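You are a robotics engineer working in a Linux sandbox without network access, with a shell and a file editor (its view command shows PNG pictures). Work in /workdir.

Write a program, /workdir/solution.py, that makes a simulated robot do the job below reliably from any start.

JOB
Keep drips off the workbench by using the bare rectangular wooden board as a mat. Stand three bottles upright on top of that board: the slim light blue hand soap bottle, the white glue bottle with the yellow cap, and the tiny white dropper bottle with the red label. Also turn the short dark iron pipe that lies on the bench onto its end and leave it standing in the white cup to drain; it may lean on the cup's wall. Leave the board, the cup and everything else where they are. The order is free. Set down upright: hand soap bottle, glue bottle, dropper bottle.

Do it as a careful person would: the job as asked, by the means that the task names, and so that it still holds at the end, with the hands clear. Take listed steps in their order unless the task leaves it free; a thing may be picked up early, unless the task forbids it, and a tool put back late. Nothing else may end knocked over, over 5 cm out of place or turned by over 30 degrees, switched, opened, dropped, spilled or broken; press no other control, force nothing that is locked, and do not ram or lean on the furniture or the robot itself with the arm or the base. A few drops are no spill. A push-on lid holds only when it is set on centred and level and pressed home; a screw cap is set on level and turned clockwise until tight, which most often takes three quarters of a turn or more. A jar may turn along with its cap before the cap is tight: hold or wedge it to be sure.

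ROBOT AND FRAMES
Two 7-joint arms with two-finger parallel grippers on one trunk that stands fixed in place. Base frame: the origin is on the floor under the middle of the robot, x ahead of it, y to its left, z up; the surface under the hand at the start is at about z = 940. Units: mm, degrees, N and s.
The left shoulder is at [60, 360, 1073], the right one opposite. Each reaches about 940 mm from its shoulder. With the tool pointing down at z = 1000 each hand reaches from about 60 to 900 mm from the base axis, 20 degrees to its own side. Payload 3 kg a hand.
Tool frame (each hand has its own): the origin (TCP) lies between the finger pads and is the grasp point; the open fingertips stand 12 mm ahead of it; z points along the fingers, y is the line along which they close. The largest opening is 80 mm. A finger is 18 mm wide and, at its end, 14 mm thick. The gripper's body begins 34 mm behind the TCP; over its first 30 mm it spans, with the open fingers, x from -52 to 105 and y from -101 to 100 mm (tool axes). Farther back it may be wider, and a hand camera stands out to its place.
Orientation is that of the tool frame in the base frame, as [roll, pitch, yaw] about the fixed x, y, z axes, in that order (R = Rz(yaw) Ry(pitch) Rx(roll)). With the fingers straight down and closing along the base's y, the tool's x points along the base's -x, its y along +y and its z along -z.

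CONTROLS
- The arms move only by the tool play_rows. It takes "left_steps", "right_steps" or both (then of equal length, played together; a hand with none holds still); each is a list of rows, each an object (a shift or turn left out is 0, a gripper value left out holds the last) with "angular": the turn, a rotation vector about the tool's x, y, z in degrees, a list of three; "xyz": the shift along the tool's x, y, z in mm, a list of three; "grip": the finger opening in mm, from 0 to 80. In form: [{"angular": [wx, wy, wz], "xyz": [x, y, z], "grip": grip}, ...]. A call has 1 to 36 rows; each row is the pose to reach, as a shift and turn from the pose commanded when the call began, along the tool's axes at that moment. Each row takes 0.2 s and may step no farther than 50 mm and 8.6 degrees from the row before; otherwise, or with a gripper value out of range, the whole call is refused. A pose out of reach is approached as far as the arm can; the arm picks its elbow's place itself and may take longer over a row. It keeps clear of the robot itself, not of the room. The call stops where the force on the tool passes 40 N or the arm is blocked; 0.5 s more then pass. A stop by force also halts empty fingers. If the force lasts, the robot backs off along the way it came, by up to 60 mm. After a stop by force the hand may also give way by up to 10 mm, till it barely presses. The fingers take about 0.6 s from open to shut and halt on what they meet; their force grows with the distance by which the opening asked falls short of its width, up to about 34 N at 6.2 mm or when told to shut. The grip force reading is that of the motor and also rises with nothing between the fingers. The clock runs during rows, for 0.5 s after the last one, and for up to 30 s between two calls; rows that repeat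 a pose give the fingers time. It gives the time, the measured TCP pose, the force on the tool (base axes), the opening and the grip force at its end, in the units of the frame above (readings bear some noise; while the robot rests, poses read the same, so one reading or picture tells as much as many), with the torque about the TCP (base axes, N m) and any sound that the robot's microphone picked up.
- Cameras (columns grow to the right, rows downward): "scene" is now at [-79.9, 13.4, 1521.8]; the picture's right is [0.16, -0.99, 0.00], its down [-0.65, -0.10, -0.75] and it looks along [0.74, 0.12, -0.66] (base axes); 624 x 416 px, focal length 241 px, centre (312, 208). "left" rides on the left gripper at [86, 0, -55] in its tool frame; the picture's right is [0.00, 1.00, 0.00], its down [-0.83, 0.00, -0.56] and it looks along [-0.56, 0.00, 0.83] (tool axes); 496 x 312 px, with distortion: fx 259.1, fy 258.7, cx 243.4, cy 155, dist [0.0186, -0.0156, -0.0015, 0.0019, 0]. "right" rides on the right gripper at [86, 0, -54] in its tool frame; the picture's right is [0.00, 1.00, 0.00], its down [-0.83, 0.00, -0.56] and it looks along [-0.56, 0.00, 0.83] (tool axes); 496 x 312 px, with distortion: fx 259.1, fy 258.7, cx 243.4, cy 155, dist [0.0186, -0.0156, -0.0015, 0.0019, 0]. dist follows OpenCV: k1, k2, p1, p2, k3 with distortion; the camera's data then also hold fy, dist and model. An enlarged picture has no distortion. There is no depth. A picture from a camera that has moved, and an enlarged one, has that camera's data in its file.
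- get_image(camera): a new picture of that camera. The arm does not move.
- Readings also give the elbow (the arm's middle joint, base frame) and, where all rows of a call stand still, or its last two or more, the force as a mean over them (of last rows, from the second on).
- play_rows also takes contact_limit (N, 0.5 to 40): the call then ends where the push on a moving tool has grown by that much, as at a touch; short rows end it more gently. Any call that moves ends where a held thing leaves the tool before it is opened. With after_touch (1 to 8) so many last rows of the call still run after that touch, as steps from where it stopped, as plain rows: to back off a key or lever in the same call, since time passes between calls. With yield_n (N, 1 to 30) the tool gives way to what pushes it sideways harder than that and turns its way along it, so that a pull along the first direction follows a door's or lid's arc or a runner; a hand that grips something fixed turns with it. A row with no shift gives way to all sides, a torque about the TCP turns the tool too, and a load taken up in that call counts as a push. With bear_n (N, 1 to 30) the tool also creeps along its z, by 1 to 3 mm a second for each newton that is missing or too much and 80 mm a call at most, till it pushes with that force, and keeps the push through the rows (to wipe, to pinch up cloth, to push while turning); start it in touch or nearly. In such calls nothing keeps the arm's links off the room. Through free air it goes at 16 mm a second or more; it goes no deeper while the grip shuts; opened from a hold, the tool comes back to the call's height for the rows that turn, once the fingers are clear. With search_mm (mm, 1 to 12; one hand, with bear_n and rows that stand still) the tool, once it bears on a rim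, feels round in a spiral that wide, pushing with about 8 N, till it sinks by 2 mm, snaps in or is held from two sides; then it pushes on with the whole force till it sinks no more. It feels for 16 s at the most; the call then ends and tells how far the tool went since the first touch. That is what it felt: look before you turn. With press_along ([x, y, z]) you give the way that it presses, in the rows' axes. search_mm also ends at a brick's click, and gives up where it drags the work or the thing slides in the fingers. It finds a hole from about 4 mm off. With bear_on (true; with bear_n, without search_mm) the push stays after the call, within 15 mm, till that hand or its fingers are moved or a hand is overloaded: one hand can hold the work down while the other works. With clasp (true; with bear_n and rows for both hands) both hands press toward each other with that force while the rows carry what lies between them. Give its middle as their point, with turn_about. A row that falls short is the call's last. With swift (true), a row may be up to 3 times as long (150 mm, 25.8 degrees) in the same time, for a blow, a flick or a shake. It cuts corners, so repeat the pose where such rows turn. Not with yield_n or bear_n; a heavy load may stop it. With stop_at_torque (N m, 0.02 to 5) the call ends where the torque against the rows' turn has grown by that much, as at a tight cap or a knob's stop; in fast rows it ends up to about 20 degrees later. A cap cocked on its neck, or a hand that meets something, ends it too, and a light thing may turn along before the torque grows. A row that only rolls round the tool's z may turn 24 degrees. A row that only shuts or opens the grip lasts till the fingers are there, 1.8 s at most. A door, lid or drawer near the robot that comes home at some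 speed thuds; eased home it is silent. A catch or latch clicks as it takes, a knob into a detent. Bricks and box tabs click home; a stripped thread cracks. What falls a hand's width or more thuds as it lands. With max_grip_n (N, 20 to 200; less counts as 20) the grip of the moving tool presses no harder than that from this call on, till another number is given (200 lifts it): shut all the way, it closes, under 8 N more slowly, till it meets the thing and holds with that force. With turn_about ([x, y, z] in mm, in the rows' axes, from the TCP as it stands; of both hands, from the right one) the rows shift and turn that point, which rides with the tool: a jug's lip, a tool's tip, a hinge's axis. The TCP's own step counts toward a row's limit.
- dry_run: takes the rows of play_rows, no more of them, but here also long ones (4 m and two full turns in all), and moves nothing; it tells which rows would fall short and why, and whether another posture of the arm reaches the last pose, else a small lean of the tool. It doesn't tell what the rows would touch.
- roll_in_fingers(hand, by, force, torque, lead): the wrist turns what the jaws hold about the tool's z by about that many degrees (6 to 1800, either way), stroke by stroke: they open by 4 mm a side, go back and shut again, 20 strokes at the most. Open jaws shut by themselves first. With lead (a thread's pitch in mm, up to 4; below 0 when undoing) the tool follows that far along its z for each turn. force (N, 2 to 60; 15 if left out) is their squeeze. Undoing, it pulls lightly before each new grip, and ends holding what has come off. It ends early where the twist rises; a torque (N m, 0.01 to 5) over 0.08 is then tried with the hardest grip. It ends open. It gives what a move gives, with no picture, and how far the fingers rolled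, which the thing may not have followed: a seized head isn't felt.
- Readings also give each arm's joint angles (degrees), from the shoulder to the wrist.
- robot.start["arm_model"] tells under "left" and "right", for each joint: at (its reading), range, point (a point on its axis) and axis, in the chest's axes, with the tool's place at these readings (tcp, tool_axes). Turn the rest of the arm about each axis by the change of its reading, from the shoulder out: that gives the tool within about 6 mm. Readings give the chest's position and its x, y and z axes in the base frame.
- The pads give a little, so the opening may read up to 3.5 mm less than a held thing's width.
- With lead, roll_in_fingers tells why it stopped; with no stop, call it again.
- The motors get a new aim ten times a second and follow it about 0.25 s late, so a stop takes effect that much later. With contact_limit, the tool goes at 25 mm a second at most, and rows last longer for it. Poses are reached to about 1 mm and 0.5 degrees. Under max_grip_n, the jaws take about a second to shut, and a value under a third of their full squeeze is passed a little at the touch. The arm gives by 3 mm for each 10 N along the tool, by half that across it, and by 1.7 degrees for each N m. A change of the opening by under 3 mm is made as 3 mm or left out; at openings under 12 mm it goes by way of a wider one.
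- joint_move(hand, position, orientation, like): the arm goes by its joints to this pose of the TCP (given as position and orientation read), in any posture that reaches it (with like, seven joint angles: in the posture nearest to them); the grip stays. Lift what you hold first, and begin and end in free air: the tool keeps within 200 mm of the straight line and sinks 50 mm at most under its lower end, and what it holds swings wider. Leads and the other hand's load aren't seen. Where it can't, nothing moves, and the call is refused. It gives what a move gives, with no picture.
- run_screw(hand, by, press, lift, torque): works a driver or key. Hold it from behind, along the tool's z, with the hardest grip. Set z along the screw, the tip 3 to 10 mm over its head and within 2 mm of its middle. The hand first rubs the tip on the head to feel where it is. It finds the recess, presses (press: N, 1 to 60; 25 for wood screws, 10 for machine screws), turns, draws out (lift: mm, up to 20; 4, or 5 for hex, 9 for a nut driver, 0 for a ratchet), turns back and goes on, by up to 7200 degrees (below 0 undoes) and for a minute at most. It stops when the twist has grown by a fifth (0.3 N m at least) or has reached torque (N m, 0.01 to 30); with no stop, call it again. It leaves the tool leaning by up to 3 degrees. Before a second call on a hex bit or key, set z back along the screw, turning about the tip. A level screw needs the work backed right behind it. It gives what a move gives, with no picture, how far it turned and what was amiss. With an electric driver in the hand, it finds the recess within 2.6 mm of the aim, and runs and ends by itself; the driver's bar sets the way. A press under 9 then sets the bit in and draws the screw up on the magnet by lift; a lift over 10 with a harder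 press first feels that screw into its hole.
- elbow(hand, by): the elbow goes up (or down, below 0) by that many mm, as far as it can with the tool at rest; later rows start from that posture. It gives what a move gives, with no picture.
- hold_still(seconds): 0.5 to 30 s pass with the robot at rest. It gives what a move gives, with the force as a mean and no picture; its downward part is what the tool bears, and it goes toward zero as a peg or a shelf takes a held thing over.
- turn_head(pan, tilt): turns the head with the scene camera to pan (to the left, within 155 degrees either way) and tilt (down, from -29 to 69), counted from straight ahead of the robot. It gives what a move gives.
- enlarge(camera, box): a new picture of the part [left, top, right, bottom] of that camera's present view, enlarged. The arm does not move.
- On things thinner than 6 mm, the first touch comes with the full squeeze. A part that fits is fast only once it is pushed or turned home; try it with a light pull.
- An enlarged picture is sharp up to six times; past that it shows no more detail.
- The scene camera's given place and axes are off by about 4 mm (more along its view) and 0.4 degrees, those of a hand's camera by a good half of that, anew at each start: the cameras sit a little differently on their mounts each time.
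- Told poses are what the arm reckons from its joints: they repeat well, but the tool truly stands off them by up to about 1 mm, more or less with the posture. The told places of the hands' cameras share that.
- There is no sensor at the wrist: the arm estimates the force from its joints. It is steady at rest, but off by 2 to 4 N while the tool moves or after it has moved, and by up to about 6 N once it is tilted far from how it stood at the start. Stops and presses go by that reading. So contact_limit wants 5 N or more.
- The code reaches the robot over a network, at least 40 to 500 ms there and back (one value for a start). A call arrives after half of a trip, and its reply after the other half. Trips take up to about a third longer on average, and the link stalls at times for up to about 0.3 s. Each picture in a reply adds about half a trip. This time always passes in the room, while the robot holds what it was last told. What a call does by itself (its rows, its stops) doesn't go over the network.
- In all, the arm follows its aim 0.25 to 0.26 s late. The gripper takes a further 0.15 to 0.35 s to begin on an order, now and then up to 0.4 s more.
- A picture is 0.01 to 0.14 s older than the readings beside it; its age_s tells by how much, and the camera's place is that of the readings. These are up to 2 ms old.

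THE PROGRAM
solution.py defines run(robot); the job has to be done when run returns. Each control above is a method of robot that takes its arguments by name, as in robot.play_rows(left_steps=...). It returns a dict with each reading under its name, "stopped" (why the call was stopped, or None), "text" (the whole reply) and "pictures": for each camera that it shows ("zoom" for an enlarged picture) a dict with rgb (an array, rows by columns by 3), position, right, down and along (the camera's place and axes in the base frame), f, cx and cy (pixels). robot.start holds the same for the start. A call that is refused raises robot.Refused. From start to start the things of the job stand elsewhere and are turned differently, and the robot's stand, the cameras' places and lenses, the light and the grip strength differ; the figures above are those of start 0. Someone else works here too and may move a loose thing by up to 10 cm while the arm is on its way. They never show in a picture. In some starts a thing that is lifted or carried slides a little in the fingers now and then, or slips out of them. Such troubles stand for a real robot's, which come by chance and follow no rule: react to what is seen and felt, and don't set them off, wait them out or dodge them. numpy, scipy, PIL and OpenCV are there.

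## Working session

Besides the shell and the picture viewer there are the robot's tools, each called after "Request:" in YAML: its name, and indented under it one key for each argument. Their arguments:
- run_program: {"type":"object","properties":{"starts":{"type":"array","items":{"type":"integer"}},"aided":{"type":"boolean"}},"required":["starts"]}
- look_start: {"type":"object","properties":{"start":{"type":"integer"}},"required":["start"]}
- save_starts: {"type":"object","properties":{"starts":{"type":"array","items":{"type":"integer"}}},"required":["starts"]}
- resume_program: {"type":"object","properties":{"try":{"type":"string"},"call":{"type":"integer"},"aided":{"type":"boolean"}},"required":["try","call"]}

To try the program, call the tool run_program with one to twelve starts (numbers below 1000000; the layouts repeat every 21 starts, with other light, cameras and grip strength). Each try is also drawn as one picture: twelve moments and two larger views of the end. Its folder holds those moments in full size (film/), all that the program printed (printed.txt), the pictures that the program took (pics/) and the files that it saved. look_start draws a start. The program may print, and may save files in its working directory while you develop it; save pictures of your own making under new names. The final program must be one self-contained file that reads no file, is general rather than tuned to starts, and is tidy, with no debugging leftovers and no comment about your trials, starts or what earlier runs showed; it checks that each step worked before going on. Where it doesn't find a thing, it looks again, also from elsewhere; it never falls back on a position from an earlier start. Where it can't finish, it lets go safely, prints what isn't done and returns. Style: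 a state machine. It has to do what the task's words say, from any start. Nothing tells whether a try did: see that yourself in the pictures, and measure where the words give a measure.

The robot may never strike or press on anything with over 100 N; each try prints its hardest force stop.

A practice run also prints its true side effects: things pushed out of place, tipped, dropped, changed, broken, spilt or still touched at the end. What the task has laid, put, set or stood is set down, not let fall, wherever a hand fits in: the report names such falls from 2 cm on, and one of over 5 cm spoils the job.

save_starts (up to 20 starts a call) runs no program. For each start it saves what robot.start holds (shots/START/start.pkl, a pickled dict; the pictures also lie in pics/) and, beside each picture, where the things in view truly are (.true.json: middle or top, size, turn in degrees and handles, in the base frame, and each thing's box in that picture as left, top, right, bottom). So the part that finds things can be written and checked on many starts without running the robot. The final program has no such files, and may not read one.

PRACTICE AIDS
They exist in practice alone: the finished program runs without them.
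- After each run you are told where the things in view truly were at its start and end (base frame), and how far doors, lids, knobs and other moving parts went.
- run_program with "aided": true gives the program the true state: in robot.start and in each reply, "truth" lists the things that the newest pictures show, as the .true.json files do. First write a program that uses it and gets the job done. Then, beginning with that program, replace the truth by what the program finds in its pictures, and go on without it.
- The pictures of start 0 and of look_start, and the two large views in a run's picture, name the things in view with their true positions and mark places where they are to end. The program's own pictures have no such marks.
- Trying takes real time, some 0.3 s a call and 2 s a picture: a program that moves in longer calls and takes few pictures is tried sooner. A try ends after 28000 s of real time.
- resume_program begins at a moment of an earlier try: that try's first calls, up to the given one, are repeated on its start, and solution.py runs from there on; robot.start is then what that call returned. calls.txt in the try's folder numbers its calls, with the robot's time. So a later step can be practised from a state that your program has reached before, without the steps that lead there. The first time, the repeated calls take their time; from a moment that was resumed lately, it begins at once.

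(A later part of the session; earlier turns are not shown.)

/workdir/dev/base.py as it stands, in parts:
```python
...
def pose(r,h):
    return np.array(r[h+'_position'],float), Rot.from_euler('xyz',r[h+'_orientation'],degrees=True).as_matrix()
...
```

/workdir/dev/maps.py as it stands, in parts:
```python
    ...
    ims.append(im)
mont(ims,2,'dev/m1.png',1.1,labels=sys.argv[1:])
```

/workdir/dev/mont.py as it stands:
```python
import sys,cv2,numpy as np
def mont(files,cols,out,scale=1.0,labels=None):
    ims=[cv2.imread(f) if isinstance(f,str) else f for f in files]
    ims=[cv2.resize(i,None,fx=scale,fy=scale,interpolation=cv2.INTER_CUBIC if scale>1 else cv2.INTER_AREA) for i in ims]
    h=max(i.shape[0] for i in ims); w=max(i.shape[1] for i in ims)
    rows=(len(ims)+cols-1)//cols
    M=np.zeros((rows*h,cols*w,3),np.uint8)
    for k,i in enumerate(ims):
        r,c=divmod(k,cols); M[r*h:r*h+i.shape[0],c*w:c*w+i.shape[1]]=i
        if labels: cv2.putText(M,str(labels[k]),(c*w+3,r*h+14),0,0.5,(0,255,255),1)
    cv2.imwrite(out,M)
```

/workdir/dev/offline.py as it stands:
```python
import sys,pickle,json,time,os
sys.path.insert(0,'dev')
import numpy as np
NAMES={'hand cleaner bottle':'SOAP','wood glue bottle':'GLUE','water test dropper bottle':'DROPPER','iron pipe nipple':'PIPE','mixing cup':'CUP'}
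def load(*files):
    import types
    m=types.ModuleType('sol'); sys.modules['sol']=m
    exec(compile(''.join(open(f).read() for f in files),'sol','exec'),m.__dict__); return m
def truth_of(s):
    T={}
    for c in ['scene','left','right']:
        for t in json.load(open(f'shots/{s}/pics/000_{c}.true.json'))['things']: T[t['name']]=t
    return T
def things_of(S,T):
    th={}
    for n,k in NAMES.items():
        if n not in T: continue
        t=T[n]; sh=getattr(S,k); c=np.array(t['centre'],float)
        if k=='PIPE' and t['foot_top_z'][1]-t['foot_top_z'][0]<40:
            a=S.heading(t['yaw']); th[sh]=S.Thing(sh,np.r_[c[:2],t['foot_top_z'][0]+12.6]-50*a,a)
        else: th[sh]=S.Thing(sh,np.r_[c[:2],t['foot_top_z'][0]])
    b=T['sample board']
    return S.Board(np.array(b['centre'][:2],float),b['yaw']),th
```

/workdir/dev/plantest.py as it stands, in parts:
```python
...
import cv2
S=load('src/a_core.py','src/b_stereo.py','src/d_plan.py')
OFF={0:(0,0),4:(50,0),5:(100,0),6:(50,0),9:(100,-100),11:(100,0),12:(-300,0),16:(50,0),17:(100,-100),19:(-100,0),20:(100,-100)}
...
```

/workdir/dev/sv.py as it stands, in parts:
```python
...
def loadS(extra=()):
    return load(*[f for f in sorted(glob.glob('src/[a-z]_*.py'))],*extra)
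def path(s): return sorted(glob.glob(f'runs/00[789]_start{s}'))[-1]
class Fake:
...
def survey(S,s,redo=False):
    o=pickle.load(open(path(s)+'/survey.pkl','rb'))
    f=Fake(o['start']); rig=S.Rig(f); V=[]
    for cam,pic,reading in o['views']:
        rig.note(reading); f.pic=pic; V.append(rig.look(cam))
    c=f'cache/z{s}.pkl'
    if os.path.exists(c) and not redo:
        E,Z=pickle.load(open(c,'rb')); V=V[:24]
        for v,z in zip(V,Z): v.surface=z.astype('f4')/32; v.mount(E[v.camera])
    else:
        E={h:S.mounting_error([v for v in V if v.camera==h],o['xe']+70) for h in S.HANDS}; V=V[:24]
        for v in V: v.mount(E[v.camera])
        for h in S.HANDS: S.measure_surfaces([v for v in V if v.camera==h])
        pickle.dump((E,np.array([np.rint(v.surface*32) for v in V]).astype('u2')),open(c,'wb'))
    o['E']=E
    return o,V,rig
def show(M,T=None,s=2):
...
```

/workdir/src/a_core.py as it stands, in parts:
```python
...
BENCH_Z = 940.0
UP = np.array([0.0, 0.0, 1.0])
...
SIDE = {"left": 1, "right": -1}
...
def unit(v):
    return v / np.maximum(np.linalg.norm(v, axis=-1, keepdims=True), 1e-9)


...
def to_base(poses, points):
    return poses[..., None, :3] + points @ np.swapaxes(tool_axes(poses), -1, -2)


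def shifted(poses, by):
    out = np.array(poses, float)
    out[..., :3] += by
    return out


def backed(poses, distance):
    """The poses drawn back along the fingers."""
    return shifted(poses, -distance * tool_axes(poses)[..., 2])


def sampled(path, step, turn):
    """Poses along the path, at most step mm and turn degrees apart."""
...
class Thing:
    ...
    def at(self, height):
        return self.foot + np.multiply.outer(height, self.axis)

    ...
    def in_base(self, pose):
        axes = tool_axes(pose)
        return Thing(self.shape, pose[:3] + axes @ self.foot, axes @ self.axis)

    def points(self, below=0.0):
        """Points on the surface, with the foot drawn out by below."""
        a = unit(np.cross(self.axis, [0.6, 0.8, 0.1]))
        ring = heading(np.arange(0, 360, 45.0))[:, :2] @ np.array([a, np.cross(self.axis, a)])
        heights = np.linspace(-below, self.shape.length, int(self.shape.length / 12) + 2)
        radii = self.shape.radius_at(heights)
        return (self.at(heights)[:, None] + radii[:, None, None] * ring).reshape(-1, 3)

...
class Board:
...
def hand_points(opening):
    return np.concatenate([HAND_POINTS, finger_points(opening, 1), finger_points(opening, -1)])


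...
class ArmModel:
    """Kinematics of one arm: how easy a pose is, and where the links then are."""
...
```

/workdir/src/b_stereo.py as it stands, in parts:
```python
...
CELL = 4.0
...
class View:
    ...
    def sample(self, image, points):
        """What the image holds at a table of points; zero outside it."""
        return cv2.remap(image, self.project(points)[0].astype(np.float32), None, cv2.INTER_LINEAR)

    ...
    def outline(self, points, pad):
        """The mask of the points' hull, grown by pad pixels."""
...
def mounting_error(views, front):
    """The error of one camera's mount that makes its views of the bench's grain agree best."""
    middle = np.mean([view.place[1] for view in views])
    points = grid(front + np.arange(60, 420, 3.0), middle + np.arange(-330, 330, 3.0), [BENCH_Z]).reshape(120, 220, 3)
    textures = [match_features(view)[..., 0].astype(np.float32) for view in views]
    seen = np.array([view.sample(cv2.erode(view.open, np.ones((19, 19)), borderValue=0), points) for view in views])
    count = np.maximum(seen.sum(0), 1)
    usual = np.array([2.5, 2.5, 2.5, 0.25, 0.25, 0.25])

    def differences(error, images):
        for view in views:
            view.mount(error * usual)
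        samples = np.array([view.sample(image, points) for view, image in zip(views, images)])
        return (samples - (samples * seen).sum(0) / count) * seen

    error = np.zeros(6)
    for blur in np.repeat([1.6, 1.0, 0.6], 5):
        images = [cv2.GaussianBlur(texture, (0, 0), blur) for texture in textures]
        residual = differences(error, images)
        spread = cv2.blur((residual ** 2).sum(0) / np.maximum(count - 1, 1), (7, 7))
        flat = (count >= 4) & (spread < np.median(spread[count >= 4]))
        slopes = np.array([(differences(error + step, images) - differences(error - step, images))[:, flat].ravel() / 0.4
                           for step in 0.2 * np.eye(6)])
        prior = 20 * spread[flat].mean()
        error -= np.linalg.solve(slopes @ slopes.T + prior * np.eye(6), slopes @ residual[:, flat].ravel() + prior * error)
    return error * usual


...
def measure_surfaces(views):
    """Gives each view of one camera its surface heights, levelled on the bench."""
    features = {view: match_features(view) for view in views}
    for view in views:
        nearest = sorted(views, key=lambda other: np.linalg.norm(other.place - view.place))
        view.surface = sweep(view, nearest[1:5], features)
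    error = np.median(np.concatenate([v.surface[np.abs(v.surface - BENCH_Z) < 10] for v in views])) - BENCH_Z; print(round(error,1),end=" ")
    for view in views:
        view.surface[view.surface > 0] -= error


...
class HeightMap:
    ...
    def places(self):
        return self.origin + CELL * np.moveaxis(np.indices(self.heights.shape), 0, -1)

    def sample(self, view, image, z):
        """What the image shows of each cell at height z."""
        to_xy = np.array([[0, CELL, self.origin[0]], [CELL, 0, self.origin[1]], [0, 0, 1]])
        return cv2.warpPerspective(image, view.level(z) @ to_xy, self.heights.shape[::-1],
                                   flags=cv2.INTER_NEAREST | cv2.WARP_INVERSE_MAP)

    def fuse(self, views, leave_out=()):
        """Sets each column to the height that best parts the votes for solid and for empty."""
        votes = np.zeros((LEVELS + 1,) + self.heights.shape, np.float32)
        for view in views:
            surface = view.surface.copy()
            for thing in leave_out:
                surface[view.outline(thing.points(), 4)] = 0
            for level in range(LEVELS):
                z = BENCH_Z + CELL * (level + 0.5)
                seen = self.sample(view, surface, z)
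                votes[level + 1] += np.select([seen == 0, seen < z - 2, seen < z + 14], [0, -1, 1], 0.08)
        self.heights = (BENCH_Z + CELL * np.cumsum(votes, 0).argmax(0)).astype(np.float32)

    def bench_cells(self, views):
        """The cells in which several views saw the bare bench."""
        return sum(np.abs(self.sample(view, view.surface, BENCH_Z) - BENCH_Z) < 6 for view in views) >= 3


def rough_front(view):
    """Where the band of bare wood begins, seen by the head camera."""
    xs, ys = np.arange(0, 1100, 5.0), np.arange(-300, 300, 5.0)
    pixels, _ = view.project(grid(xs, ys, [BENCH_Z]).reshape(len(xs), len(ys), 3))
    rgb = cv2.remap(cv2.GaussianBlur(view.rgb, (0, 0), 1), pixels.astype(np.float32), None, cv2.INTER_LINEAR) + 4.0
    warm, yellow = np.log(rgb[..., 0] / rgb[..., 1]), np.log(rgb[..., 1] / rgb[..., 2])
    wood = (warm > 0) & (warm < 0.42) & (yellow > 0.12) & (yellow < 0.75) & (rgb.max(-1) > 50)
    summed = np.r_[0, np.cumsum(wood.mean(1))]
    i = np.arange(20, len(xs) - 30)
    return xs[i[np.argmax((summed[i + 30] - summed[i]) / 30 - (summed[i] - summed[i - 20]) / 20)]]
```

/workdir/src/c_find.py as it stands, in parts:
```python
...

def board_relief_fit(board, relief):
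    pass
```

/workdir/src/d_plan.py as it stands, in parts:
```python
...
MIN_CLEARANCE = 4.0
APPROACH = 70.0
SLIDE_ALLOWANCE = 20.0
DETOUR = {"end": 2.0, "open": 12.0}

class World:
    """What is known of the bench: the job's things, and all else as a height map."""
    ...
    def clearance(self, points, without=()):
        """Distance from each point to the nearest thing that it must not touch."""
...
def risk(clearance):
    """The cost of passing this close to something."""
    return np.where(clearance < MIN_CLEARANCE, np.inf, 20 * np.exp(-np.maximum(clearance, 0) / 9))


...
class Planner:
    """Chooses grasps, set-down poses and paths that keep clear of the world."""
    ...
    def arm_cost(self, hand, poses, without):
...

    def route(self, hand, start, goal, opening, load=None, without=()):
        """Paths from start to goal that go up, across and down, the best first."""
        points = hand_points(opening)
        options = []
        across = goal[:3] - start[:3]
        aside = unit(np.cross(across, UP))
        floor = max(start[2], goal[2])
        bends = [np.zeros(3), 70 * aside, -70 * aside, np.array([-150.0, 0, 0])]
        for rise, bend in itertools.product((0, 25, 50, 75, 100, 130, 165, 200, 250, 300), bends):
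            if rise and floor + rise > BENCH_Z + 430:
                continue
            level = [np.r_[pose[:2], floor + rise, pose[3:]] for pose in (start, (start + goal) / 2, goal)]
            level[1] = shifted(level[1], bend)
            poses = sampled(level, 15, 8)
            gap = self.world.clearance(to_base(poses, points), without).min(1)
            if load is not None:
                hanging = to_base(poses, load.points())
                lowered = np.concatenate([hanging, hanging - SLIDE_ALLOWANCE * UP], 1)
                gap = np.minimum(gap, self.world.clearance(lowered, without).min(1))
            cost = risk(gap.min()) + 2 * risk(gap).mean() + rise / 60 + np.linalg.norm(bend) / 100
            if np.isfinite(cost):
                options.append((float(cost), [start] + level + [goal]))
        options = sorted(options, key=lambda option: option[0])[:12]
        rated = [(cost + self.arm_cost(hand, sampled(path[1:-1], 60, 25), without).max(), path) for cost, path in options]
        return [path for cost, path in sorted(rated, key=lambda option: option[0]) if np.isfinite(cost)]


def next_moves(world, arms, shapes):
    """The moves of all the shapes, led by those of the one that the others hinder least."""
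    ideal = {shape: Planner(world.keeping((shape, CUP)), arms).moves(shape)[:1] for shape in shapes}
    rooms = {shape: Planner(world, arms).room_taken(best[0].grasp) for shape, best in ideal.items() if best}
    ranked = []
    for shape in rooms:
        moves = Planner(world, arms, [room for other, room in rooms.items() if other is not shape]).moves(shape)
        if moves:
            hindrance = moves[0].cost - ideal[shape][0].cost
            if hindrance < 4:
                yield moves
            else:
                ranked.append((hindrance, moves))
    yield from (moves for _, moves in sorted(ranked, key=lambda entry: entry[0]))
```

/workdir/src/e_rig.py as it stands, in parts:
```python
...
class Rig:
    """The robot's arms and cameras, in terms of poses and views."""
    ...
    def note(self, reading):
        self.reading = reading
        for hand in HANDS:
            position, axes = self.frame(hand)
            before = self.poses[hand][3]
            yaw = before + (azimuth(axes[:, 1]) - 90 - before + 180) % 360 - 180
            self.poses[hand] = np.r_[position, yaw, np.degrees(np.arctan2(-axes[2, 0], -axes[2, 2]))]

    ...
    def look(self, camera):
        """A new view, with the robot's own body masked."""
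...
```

```bash
cd /workdir; cat > dev/caltest.py <<'E'
import sys; sys.path.insert(0,'dev')
from sv import *
src=''.join(open(f).read() for f in sorted(glob.glob('src/[a-z]_*.py')))
src=src.replace("    return error * usual\n","        LOG.append(np.r_[error*usual,spread[flat].mean()]); LOG2[:]=[flat,spread,residual]\n    return error * usual\n").replace("np.repeat([1.6, 1.0, 0.6], 5)","np.repeat([1.6, 1.0, 0.6], 10)")+"\nLOG=[];LOG2=[]\n"
open('/tmp/x.py','w').write(src); S=load('/tmp/x.py'); np.set_printoptions(precision=2,suppress=True,linewidth=200)
ims=[]
for s in map(int,sys.argv[1:]):
    o=pickle.load(open(path(s)+'/survey.pkl','rb')); f=Fake(o['start']); rig=S.Rig(f); V=[]
    for cam,pic,reading in o['views']:
        rig.note(reading); f.pic=pic; V.append(rig.look(cam))
    for h in S.HANDS:
        S.LOG.clear(); S.mounting_error([v for v in V if v.camera==h],o['xe']+70)
        print(s,h); print(np.array(S.LOG)[[0,2,4,9,14,19,24,29]])
        fl,sp,res=S.LOG2
        ims+= [np.dstack([np.clip(np.sqrt(sp)*10,0,255)]*2+[fl*120]).astype('u1')]+[np.dstack([np.clip(128+4*res[k],0,255)]*3).astype('u1') for k in (4,-1)]
mont(ims,3,'dev/m1.png',2)
E
python3 dev/caltest.py 2 12
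```

```text
2 left
[[ 0.46  0.96 -0.97 -0.12  0.1   0.03 12.66]
 [ 0.36  1.9  -2.17 -0.26  0.16  0.02 11.62]
 [ 0.07  1.93 -2.88 -0.29  0.17  0.   11.29]
 [-0.25  1.06 -3.38 -0.24  0.18 -0.03 11.13]
 [-0.7   0.49 -3.77 -0.19  0.15 -0.05 19.2 ]
 [-0.68  0.26 -3.89 -0.18  0.15 -0.05 19.2 ]
 [-0.77  0.15 -4.02 -0.17  0.15 -0.06 27.47]
 [-0.86  0.24 -4.09 -0.19  0.14 -0.06 27.47]]
2 right
[[ 0.13  0.88  0.65 -0.1   0.09 -0.02 15.66]
 [ 0.29  1.68  1.51 -0.19  0.23 -0.05 14.55]
 [ 0.14  2.08  1.82 -0.23  0.3  -0.08 13.96]
 [-0.24  2.48  1.78 -0.27  0.39 -0.14 13.48]
 [-0.5   1.93  1.28 -0.18  0.4  -0.15 24.42]
 [-0.79  2.18  1.05 -0.2   0.39 -0.16 24.36]
 [-0.93  2.06  0.88 -0.18  0.38 -0.17 36.49]
 [-0.94  2.11  0.81 -0.18  0.39 -0.17 36.47]]
12 left
[[-0.42 -0.63 -0.01  0.06 -0.01  0.05 31.9 ]
 [-0.89 -1.64  0.02  0.16  0.01  0.14 30.62]
 [-0.91 -2.16  0.11  0.19  0.07  0.2  29.82]
 [-0.59 -2.75  0.29  0.2   0.21  0.25 28.91]
 [-0.59 -3.31  0.26  0.23  0.26  0.25 50.66]
 [-0.59 -3.54  0.23  0.23  0.29  0.24 50.43]
 [-0.62 -3.82  0.08  0.25  0.31  0.23 72.24]
 [-0.64 -4.02  0.04  0.27  0.32  0.22 72.19]]
12 right
[[ 0.11  1.55  1.35 -0.23 -0.01 -0.02 25.06]
 [ 1.05  3.05  3.37 -0.47  0.06 -0.02 23.52]
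 [ 1.83  3.09  4.51 -0.52  0.12  0.   22.94]
 [ 2.67  2.44  5.7  -0.49  0.17  0.03 22.66]
 [ 2.69  1.82  5.66 -0.41  0.17  0.03 42.22]
 [ 2.73  1.7   5.72 -0.4   0.16  0.03 42.22]
 [ 2.58  1.4   5.56 -0.35  0.15  0.01 63.77]
 [ 2.53  1.53  5.56 -0.36  0.15  0.01 63.76]]
```

View /workdir/dev/m1.png

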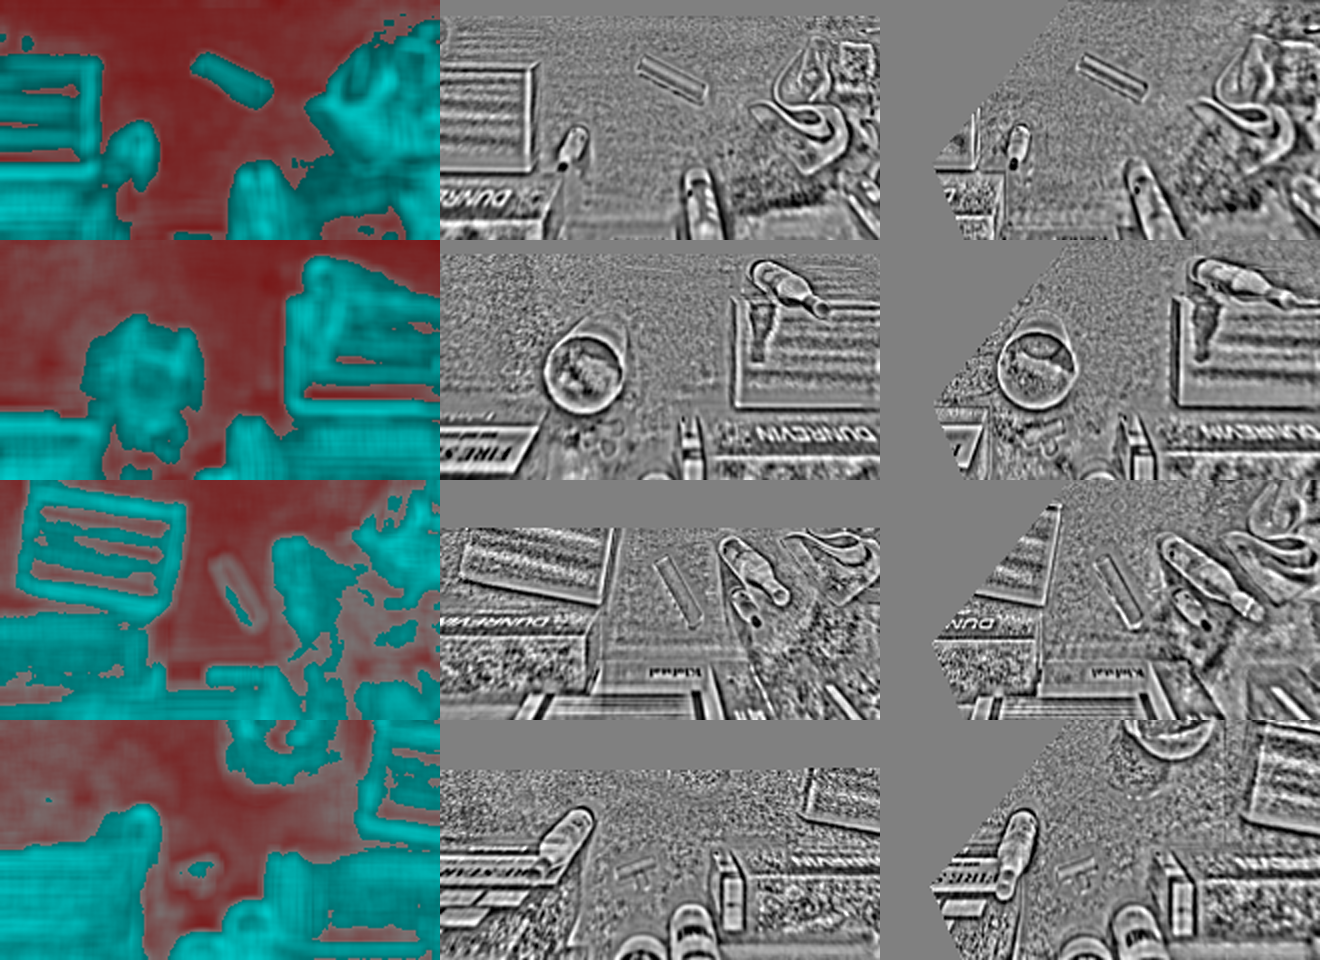

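```bash
cd /workdir; sed -i 's/; print(round(error,1),end=" ")//' src/b_stereo.py; python3 - <<'E'
p='src/c_find.py'; s=open(p).read()
a=s.index('def board_relief_fit')
s=s[:a]+'''def find_board(relief):
    """The rectangle at the board's height with lower ground round it, or None."""
    top = np.clip(1.5 - np.abs(relief.heights - Board.TOP) / 6, 0, 1)
    around = CELL * (np.moveaxis(np.indices((71, 71)), 0, -1) - 35)
    best, found = 0.55, None
    for yaw in np.arange(0, 180, 1.5):
        inset = Board(np.zeros(2), yaw).inset(around)
        inside, outside = inset > 0, (inset <= 0) & (inset > -16)
        fit = cv2.filter2D(top, -1, inside / inside.sum() - outside / outside.sum(), borderType=cv2.BORDER_CONSTANT)
        if fit.max() > best:
            best, found = fit.max(), Board(relief.places().reshape(-1, 2)[fit.argmax()], yaw)
    return found


def clutter_map(relief, views, front, board, things):
    """The heights of all that is no part of the job."""
    clutter = HeightMap(relief.origin, relief.heights)
    clutter.fuse(views, leave_out=things)
    xy, heights = clutter.places(), clutter.heights
    heights[xy[..., 0] < front + 10] = BENCH_Z
    heights[(board.inset(xy) > -12) & (heights < Board.TOP + 14)] = BENCH_Z
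    for thing in things:
        for height in np.linspace(0, thing.shape.length, 12):
            heights[np.linalg.norm(xy - thing.at(height)[:2], axis=-1) < thing.shape.radius + 4] = BENCH_Z
    heights = ndimage.grey_opening(heights, (2, 2))
    # The backs of tall things are hidden: take them to be nearly as high as their fronts.
    tall = np.where(heights > BENCH_Z + 130, ndimage.grey_opening(heights, (3, 9)), BENCH_Z)
    fall = 0.3 * xy[..., 0]
    clutter.heights = np.maximum(heights, np.maximum.accumulate(tall + fall) - fall)
    return clutter


'''
open(p,'w').write(s)
p='src/b_stereo.py'; s=open(p).read()
a=s.index('    def bench_cells'); b=s.index('def rough_front')
s=s[:a]+'''    def front_edge(self, views):
        """The x from which on several views saw the bare bench."""
        bare = sum(np.abs(self.sample(view, view.surface, BENCH_Z) - BENCH_Z) < 6 for view in views) >= 3
        share = ndimage.minimum_filter1d(bare[:, np.abs(self.places()[0, :, 1]) < 300].mean(1), 5, origin=-2)
        return self.origin[0] + CELL * np.argmax(share > 0.5)


'''+s[b:]
open(p,'w').write(s)
E
cat > dev/maps.py <<'E'
import sys; sys.path.insert(0,'dev')
from sv import *
S=loadS(); ims=[]
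OFF={0:(0,0),4:(50,0),5:(100,0),6:(50,0),9:(100,-100),11:(100,0),12:(-300,0),16:(50,0),17:(100,-100),19:(-100,0),20:(100,-100)}
for s in map(int,sys.argv[1:]):
    o,V,rig=survey(S,s); b,th=things_of(S,o['truth'])
    M=S.HeightMap(np.array([o['xe'],-700.]),np.zeros((170,340),'f4')); M.fuse(V); fr=M.front_edge(V); t=time.time()
    B=S.find_board(M); C=S.clutter_map(M,V,fr,B,list(th.values()))
    print(s,'front err',fr-508-OFF.get(s,(50,0))[0],'board',(B.centre-b.centre),(B.yaw-b.yaw+90)%180-90,round(time.time()-t,1))
    pickle.dump((C.origin,C.heights,fr),open(f'cache/c{s}.pkl','wb'))
    ims.append(show(C,o['truth']))
mont(ims[:6],2,'dev/m1.png',1.1,labels=sys.argv[1:])
E
export OMP_NUM_THREADS=1 OPENBLAS_NUM_THREADS=1; (python3 dev/sv.py 0 1 3 4 5 6 7 8 >/dev/null & python3 dev/sv.py 9 10 11 13 14 15 16 19 > /dev/null; wait); python3 dev/maps.py 4 9 13 17 12 14 0 1 2 3 5 6 7 8 10 11 15 16 18 19 20
```

```text
4 front err 2.0 board [ 1. -1.] -1.0 1.1
9 front err 0.0 board [3. 0.] 1.5 1.1
13 front err 1.0 board [1. 1.] -0.5 1.1
17 front err 0.0 board [ 2. -1.] 0.5 1.1
12 front err 2.0 board [3. 3.] 2.5 1.1
14 front err 2.0 board [3. 1.] 0.0 1.1
0 front err 0.0 board [-2. -3.] 1.0 1.1
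1 front err -2.0 board [ 5. -3.] 0.5 1.1
2 front err 1.0 board [24.  3.] 2.5 1.1
3 front err 2.0 board [3. 3.] -0.5 1.2
5 front err 5.0 board [25.  0.] 2.5 1.1
6 front err -2.0 board [ 2. -1.] 1.0 1.1
7 front err 4.0 board [ 5. -2.] -1.0 1.1
8 front err 2.0 board [ 1. -3.] -0.5 1.1
10 front err 3.0 board [ 2. -1.] -1.0 1.1
11 front err 0.0 board [1. 0.] -1.0 1.1
15 front err -1.0 board [ 6. -1.] 1.5 1.1
16 front err -1.0 board [2. 0.] -0.5 1.2
18 front err 2.0 board [ 4. -2.] 0.5 1.1
19 front err 4.0 board [ 2. -1.] 1.0 1.2
20 front err 0.0 board [ 1. -1.] 0.5 1.1
```

View /workdir/dev/m1.png

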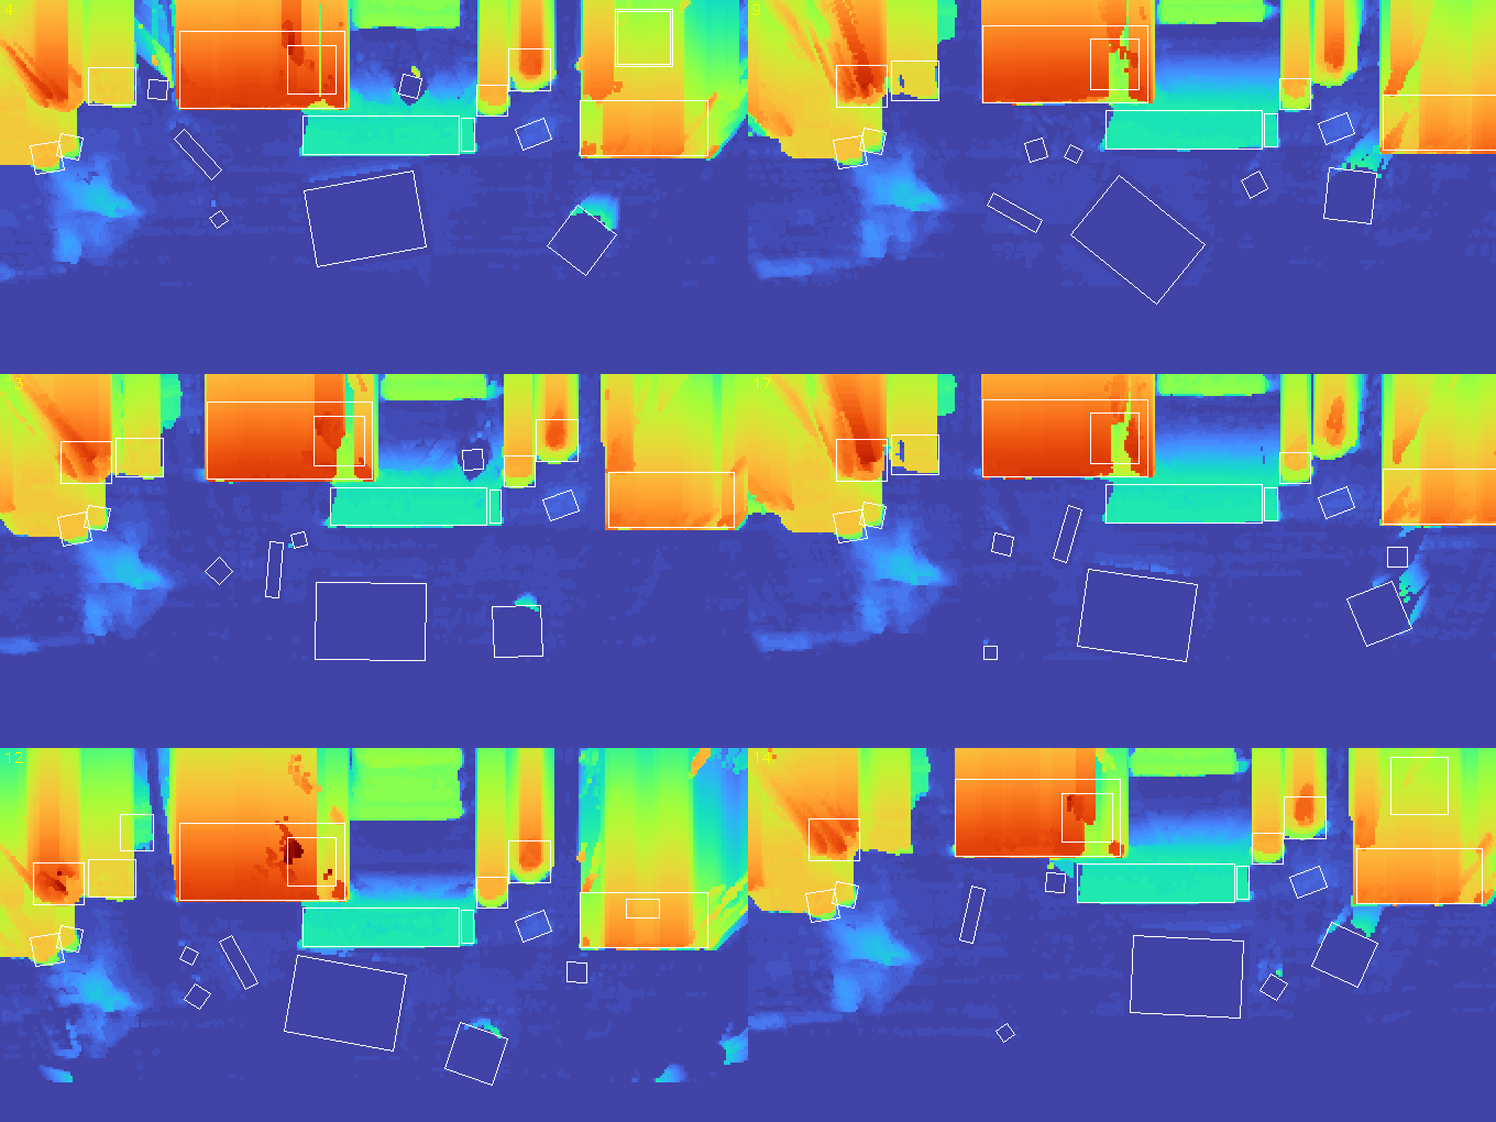

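```bash
cd /workdir; cat > dev/t1.py <<'E'
import sys; sys.path.insert(0,'dev')
from sv import *
S=loadS(); ims=[]
for s in map(int,sys.argv[1:]):
    o,V,rig=survey(S,s); b,th=things_of(S,o['truth'])
    M=S.HeightMap(np.array([o['xe'],-700.]),np.zeros((170,340),'f4')); M.fuse(V)
    M.heights=(M.heights-940)*4+940
    ims.append(show(M,o['truth'],3)[100:412,300:796]); v=V[12]; ims.append(v.rgb[...,::-1].copy()); ims.append(cv2.applyColorMap(np.clip((v.surface-930)*3,0,255).astype('u1'),cv2.COLORMAP_TURBO))
mont(ims,3,'dev/m1.png',1)
E
python3 dev/t1.py 2 5
```

```text
(no output)
```

View /workdir/dev/m1.png

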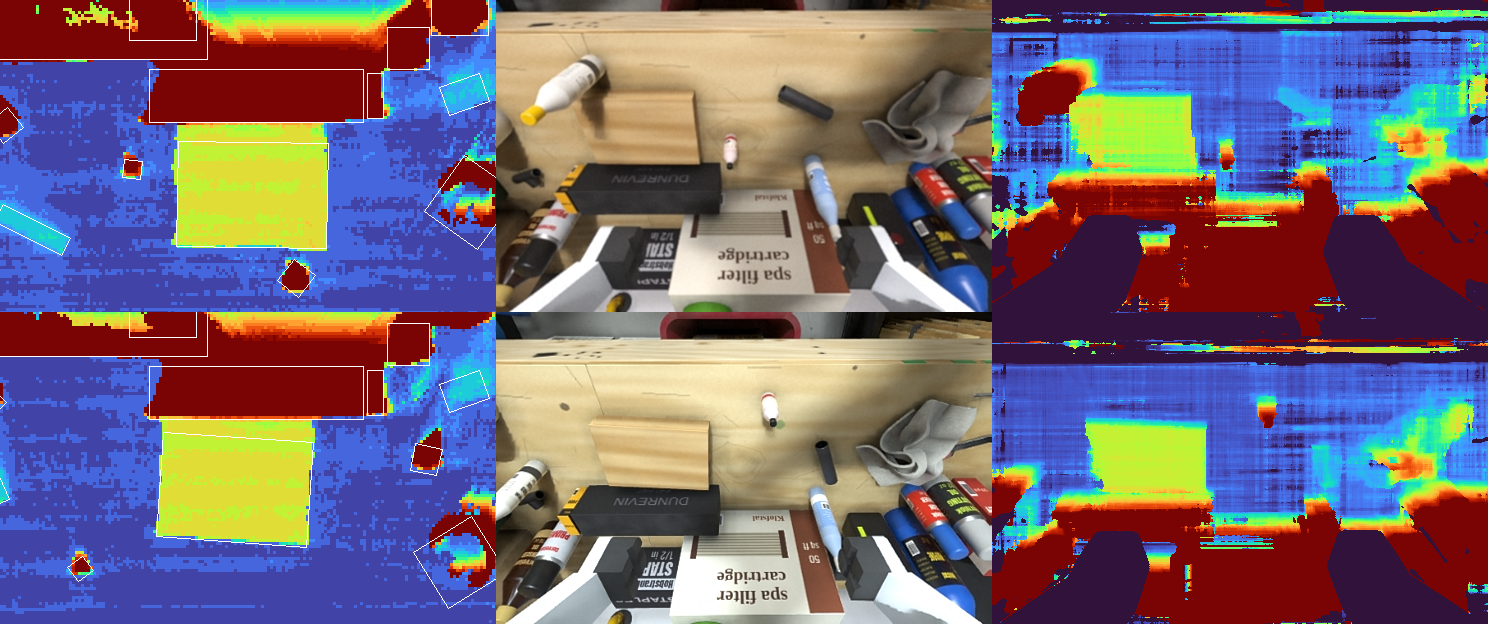

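```bash
cd /workdir; python3 - <<'E'
p='src/c_find.py'; s=open(p).read()
a=s.index('def find_board'); b=s.index('def clutter_map')
s=s[:a]+'''def find_board(relief):
    """The rectangle at the board's height with lower ground round it, or None."""
    top = np.clip(1.5 - np.abs(relief.heights - Board.TOP) / 6, 0, 1)
    low = np.clip((Board.TOP - 4 - relief.heights) / 12, 0, 1)
    around = CELL * (np.moveaxis(np.indices((71, 71)), 0, -1) - 35)
    best, found = 0.35, None
    for yaw in np.arange(0, 180, 1.5):
        inset = Board(np.zeros(2), yaw).inset(around)
        inside, outside = inset > 0, (inset <= 0) & (inset > -16)
        fit = cv2.filter2D(top, -1, inside / inside.sum()) ** 2 * cv2.filter2D(low, -1, outside / outside.sum())
        if fit.max() > best:
            best, found = fit.max(), Board(relief.places().reshape(-1, 2)[fit.argmax()], yaw)
    return found


'''+s[b:]
open(p,'w').write(s)
p='src/b_stereo.py'; s=open(p).read()
s=s.replace("view.outline(thing.points(), 4)","view.outline(thing.points(), 7)")
open(p,'w').write(s)

p='src/d_plan.py'; s=open(p).read()
a=s.index('    def route('); b=s.index('def next_moves')
s=s[:a]+'''    def routes(self, hand, start, goal, opening, load=None):
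        """Clear paths from start to goal that go up, across and down, the best first.

        A load is kept low, in case it slips; an empty hand is kept above the things that may be moved.
        """
        without = () if load is None else (load.shape,)
        aside = unit(np.cross(goal[:3] - start[:3], UP))
        bends = [np.zeros(3), 70 * aside, -70 * aside, np.array([-150.0, 0, 0])]
        options = []
        for level, bend in itertools.product(np.arange(min(start[2], goal[2]), TRAVEL_Z + 60, 25), bends):
            first, last = (np.r_[pose[:2], max(pose[2], level), pose[3:]] for pose in (start, goal))
            across = [first, shifted((first + last) / 2, bend), last] if bend.any() else [first, last]
            poses = sampled(across, 15, 8)
            gap = self.world.clearance(to_base(poses, hand_points(opening)), without).min(1)
            if load is None:
                cost = abs(level - BENCH_Z - 250) / 40
            else:
                hanging = to_base(poses, load.points())
                hanging = np.concatenate([hanging, hanging - SLIDE_ALLOWANCE * UP], 1)
                gap = np.minimum(gap, self.world.clearance(hanging, without).min(1))
                cost = (level - BENCH_Z) / 50
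            cost += risk(gap.min()) + 2 * risk(gap).mean() + np.linalg.norm(bend) / 100
            if np.isfinite(cost):
                options.append((float(cost), across))
        rated = [(cost + self.arm_cost(hand, sampled(across, 60, 25), without).max(), across)
                 for cost, across in sorted(options, key=lambda option: option[0])[:24]]
        return [across + [goal] for cost, across in sorted(rated, key=lambda option: option[0]) if np.isfinite(cost)]


'''+s[b:]
s=s.replace("APPROACH = 70.0\n","APPROACH = 70.0\nTRAVEL_Z = 1310.0\n")
open(p,'w').write(s)
E
python3 dev/maps.py 4 9 13 17 12 14 0 1 2 3 5 6 7 8 10 11 15 16 18 19 20 | awk '{printf "%s | ", $0}' | sed 's/front err//g; s/board//g'
cat > dev/plantest.py <<'E'
import sys; sys.path.insert(0,'dev')
from sv import *
S=loadS()
def world(s):
    o=pickle.load(open(path(s)+'/survey.pkl','rb')); org,H,fr=pickle.load(open(f'cache/c{s}.pkl','rb'))
    b,th=things_of(S,o['truth'])
    return S.World(S.HeightMap(org,H),fr,b,th),{h:S.ArmModel(h,o['start']) for h in S.HANDS},o['xe']
if __name__=='__main__':
  for s in map(int,sys.argv[1:]):
    W,arms,xe=world(s)
    t=time.time(); out=f'{s}:'
    todo=[S.DROPPER,S.GLUE,S.SOAP,S.PIPE]; n=0
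    while todo and n<8:
        n+=1
        M=next(S.next_moves(W,arms,todo),None)
        if M is None: out+=' STUCK '+str([x.name for x in todo]); break
        m=M[0]; g,d=m.grasp,m.down; sh=g.held.shape
        out+=f' {sh.name[:4]}>{m.goal} {g.hand[0]} {g.cost:.0f}+{d.cost:.0f} y{g.pose[3]:.0f} t{g.pose[4]:.0f}>{d.pose[4]:.0f}'
        P=S.Planner(W,arms); park=np.array([max(xe+60,350),430*S.SIDE[g.hand],1310,0,5.])
        r1=P.routes(g.hand,park,S.backed(g.pose,70),g.opening); r2=P.routes(g.hand,S.shifted(g.pose,[0,0,50]),S.shifted(d.pose,[0,0,d.rise]),25,g.held)
        W.things[sh]=g.held.in_base(d.pose)
        r3=P.routes(g.hand,S.backed(d.pose,70),park,d.opening)
        if not(r1 and r2 and r3): out+=f' NOROUTE{len(r1),len(r2),len(r3)}'
        elif r2[0][0][2]-g.pose[2]>130: out+=f' h{r2[0][0][2]-g.pose[2]:.0f}'
        out+='|'
        if m.goal in('board','cup'): todo.remove(sh)
    print(out,f'{time.time()-t:.0f}s',flush=True)
E
export OMP_NUM_THREADS=1 OPENBLAS_NUM_THREADS=1; (timeout 560 python3 dev/plantest.py $(seq 0 2 20) > /tmp/a.txt &  timeout 560 python3 dev/plantest.py $(seq 1 2 19) >/tmp/b.txt; wait); echo; sort -n /tmp/a.txt /tmp/b.txt
```

```text
4  2.0  [ 5. -1.] 0.5 1.6 | 9  0.0  [3. 0.] 1.5 1.7 | 13  1.0  [1. 1.] -0.5 1.7 | 17  0.0  [ 2. -1.] 0.5 1.7 | 12  2.0  [3. 3.] 2.5 1.7 | 14  2.0  [3. 1.] 0.0 1.7 | 0  0.0  [-2. -3.] 1.0 1.7 | 1  -2.0  [ 5. -3.] 0.5 1.7 | 2  1.0  [0. 3.] -0.5 1.7 | 3  2.0  [3. 3.] -0.5 1.7 | 5  5.0  [5. 0.] 1.0 1.7 | 6  -2.0  [-2. -1.] 1.0 1.7 | 7  4.0  [ 5. -2.] -1.0 1.6 | 8  2.0  [ 1. -3.] -0.5 1.6 | 10  3.0  [ 2. -1.] -1.0 1.6 | 11  0.0  [1. 0.] -1.0 1.6 | 15  -1.0  [ 6. -1.] 1.5 1.6 | 16  -1.0  [2. 0.] -0.5 1.6 | 18  2.0  [ 4. -2.] 0.5 1.6 | 19  4.0  [ 6. -1.] 1.0 1.6 | 20  0.0  [ 5. -1.] 0.5 1.6 | 
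0: drop>board l 2+1 y45 t0>-0| glue>board r 2+2 y165 t0>-0| hand>board l 5+4 y0 t40>40 h225| iron>end l 9+4 y-121 t-45>45| iron>cup r 1+9 y-45 t0>-0 h150| 37s
1: drop>board l 2+1 y75 t0>-0| glue>board r 2+1 y-15 t0>-0| hand>board l 3+4 y-180 t0>-0| iron>end l 13+4 y-96 t-45>45 NOROUTE(0, 0, 24)| iron>cup r 1+9 y225 t0>-0| 90s
2: drop>board l 2+2 y-210 t-10>-10| glue>board r 2+2 y30 t10>10| hand>board l 2+3 y-15 t20>20| iron>end l 8+5 y63 t-45>45| iron>cup r 1+9 y-30 t0>0| 33s
3: drop>board l 2+1 y-60 t10>10| glue>board r 2+1 y-0 t10>10 h150| hand>board l 4+3 y15 t20>20| iron>end l 8+5 y87 t-45>45| iron>cup r 1+9 y-30 t0>-0| 34s
4: drop>board l 2+1 y-165 t0>-0| glue>board r 13+2 y180 t-60>-60 NOROUTE(24, 0, 24)| hand>board l 22+4 y-45 t55>55 NOROUTE(20, 0, 24)| iron>end l 9+6 y-138 t-45>45| iron>cup r 2+9 y45 t10>10 NOROUTE(6, 0, 24)| 34s
5: drop>board l 2+1 y15 t10>10| glue>board r 2+2 y-0 t20>20| hand>board l 3+3 y0 t30>30| iron>end l 9+7 y-157 t-45>45| iron>cup r 2+9 y60 t0>-0 h175| 25s
6: drop>board l 2+2 y30 t0>-0| glue>board r 2+2 y195 t-20>-20| hand>board l 2+4 y-15 t20>20| iron>end l 9+5 y-158 t-45>45| iron>cup r 1+9 y-45 t0>-0| 37s
7: drop>board l 8+1 y-15 t10>10| glue>board r 2+1 y-15 t0>-0 NOROUTE(24, 0, 8)| hand>board l 2+3 y-15 t10>10| iron>end l 9+6 y-150 t-45>45| iron>cup r 2+9 y45 t10>10 NOROUTE(7, 0, 24)| 32s
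8: glue>board r 2+1 y165 t0>-0 h150| hand>board l 2+1 y-15 t10>10| drop>board l 3+4 y0 t30>30 h150| iron>end l 10+4 y-46 t30>-60| iron>cup r 1+9 y-30 t0>0| 33s
9: glue>board r 2+2 y15 t10>10| hand>board l 3+4 y-15 t30>30| drop>board l 4+5 y-45 t40>40| iron>end l 9+6 y60 t-35>55 NOROUTE(0, 0, 24)| iron>cup r 1+9 y-45 t0>-0 h150| 28s
10: drop>board l 12+1 y-15 t20>20 NOROUTE(15, 0, 24)| glue>board r 3+1 y-0 t20>20 h175| hand>board l 2+3 y0 t10>10| iron>end l 9+6 y64 t-35>55 h250| iron>cup r 1+9 y-15 t0>0 h175| 38s
11: drop>board l 2+2 y75 t0>-0| glue>board r 2+2 y180 t-20>-20| hand>board l 8+4 y0 t40>40| iron>end l 9+6 y-182 t-40>50| iron>cup r 2+9 y-0 t10>10| 29s
12: drop>board l 5+2 y-30 t-10>-10| glue>board r 5+3 y-60 t0>-0| hand>board l 2+11 y-135 t10>10| iron>end l 17+5 y29 t10>-80| iron>cup r 1+11 y75 t10>10 h175| 124s
13: drop>board l 3+2 y-30 t10>10| glue>board r 8+2 y150 t-60>-60 NOROUTE(21, 0, 24)| hand>board l 2+5 y-30 t10>10 h200| iron>end l 12+6 y-5 t15>-75| iron>cup r 2+9 y45 t10>10 NOROUTE(2, 0, 24)| 89s
14: drop>board l 2+1 y-90 t0>-0| glue>board r 2+1 y-30 t0>-0| hand>board l 4+3 y0 t40>40 h150| iron>end l 9+4 y-192 t-40>50| iron>cup r 1+9 y-45 t0>0| 35s
15: drop>board l 3+2 y-30 t20>20| glue>board r 2+3 y-15 t-10>-10 h150| hand>board l 3+3 y-30 t30>30| iron>end l 9+5 y-65 t-40>50| iron>cup r 2+9 y45 t10>10 NOROUTE(10, 0, 24)| 32s
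16: drop>board l 2+2 y15 t0>-0| iron>end l 8+5 y-92 t-45>45| glue>board r 2+1 y45 t10>10| hand>board l 3+4 y0 t30>30 h175| iron>cup r 1+9 y75 t10>10 h150| 42s
17: drop>board l 2+1 y30 t0>-0| glue>board r 3+1 y-0 t20>20| hand>board l 2+5 y-15 t20>20| iron>end l 12+7 y-17 t15>-75 NOROUTE(12, 0, 18)| iron>cup r 1+9 y105 t0>0 h175| 60s
18: drop>board l 2+2 y-15 t0>-0| glue>board r 3+2 y180 t-10>-10 h175| hand>board l 2+3 y-15 t20>20| iron>end l 9+5 y-196 t-35>55| iron>cup r 1+9 y-45 t0>-0| 37s
19: drop>board l 2+1 y-60 t0>-0| glue>board r 2+1 y45 t0>-0| hand>board l 2+4 y0 t0>-0| iron>end l 18+5 y-59 t25>-65 h200| iron>cup r 1+9 y45 t0>-0 h150| 50s
20: glue>board r 2+1 y180 t-10>-10| hand>board l 3+2 y-15 t30>30| iron>end l 9+5 y-28 t30>-60| iron>cup r 2+9 y45 t10>10 h175| drop>board l 5+6 y-45 t40>40 NOROUTE(24, 0, 5)| 30s
```

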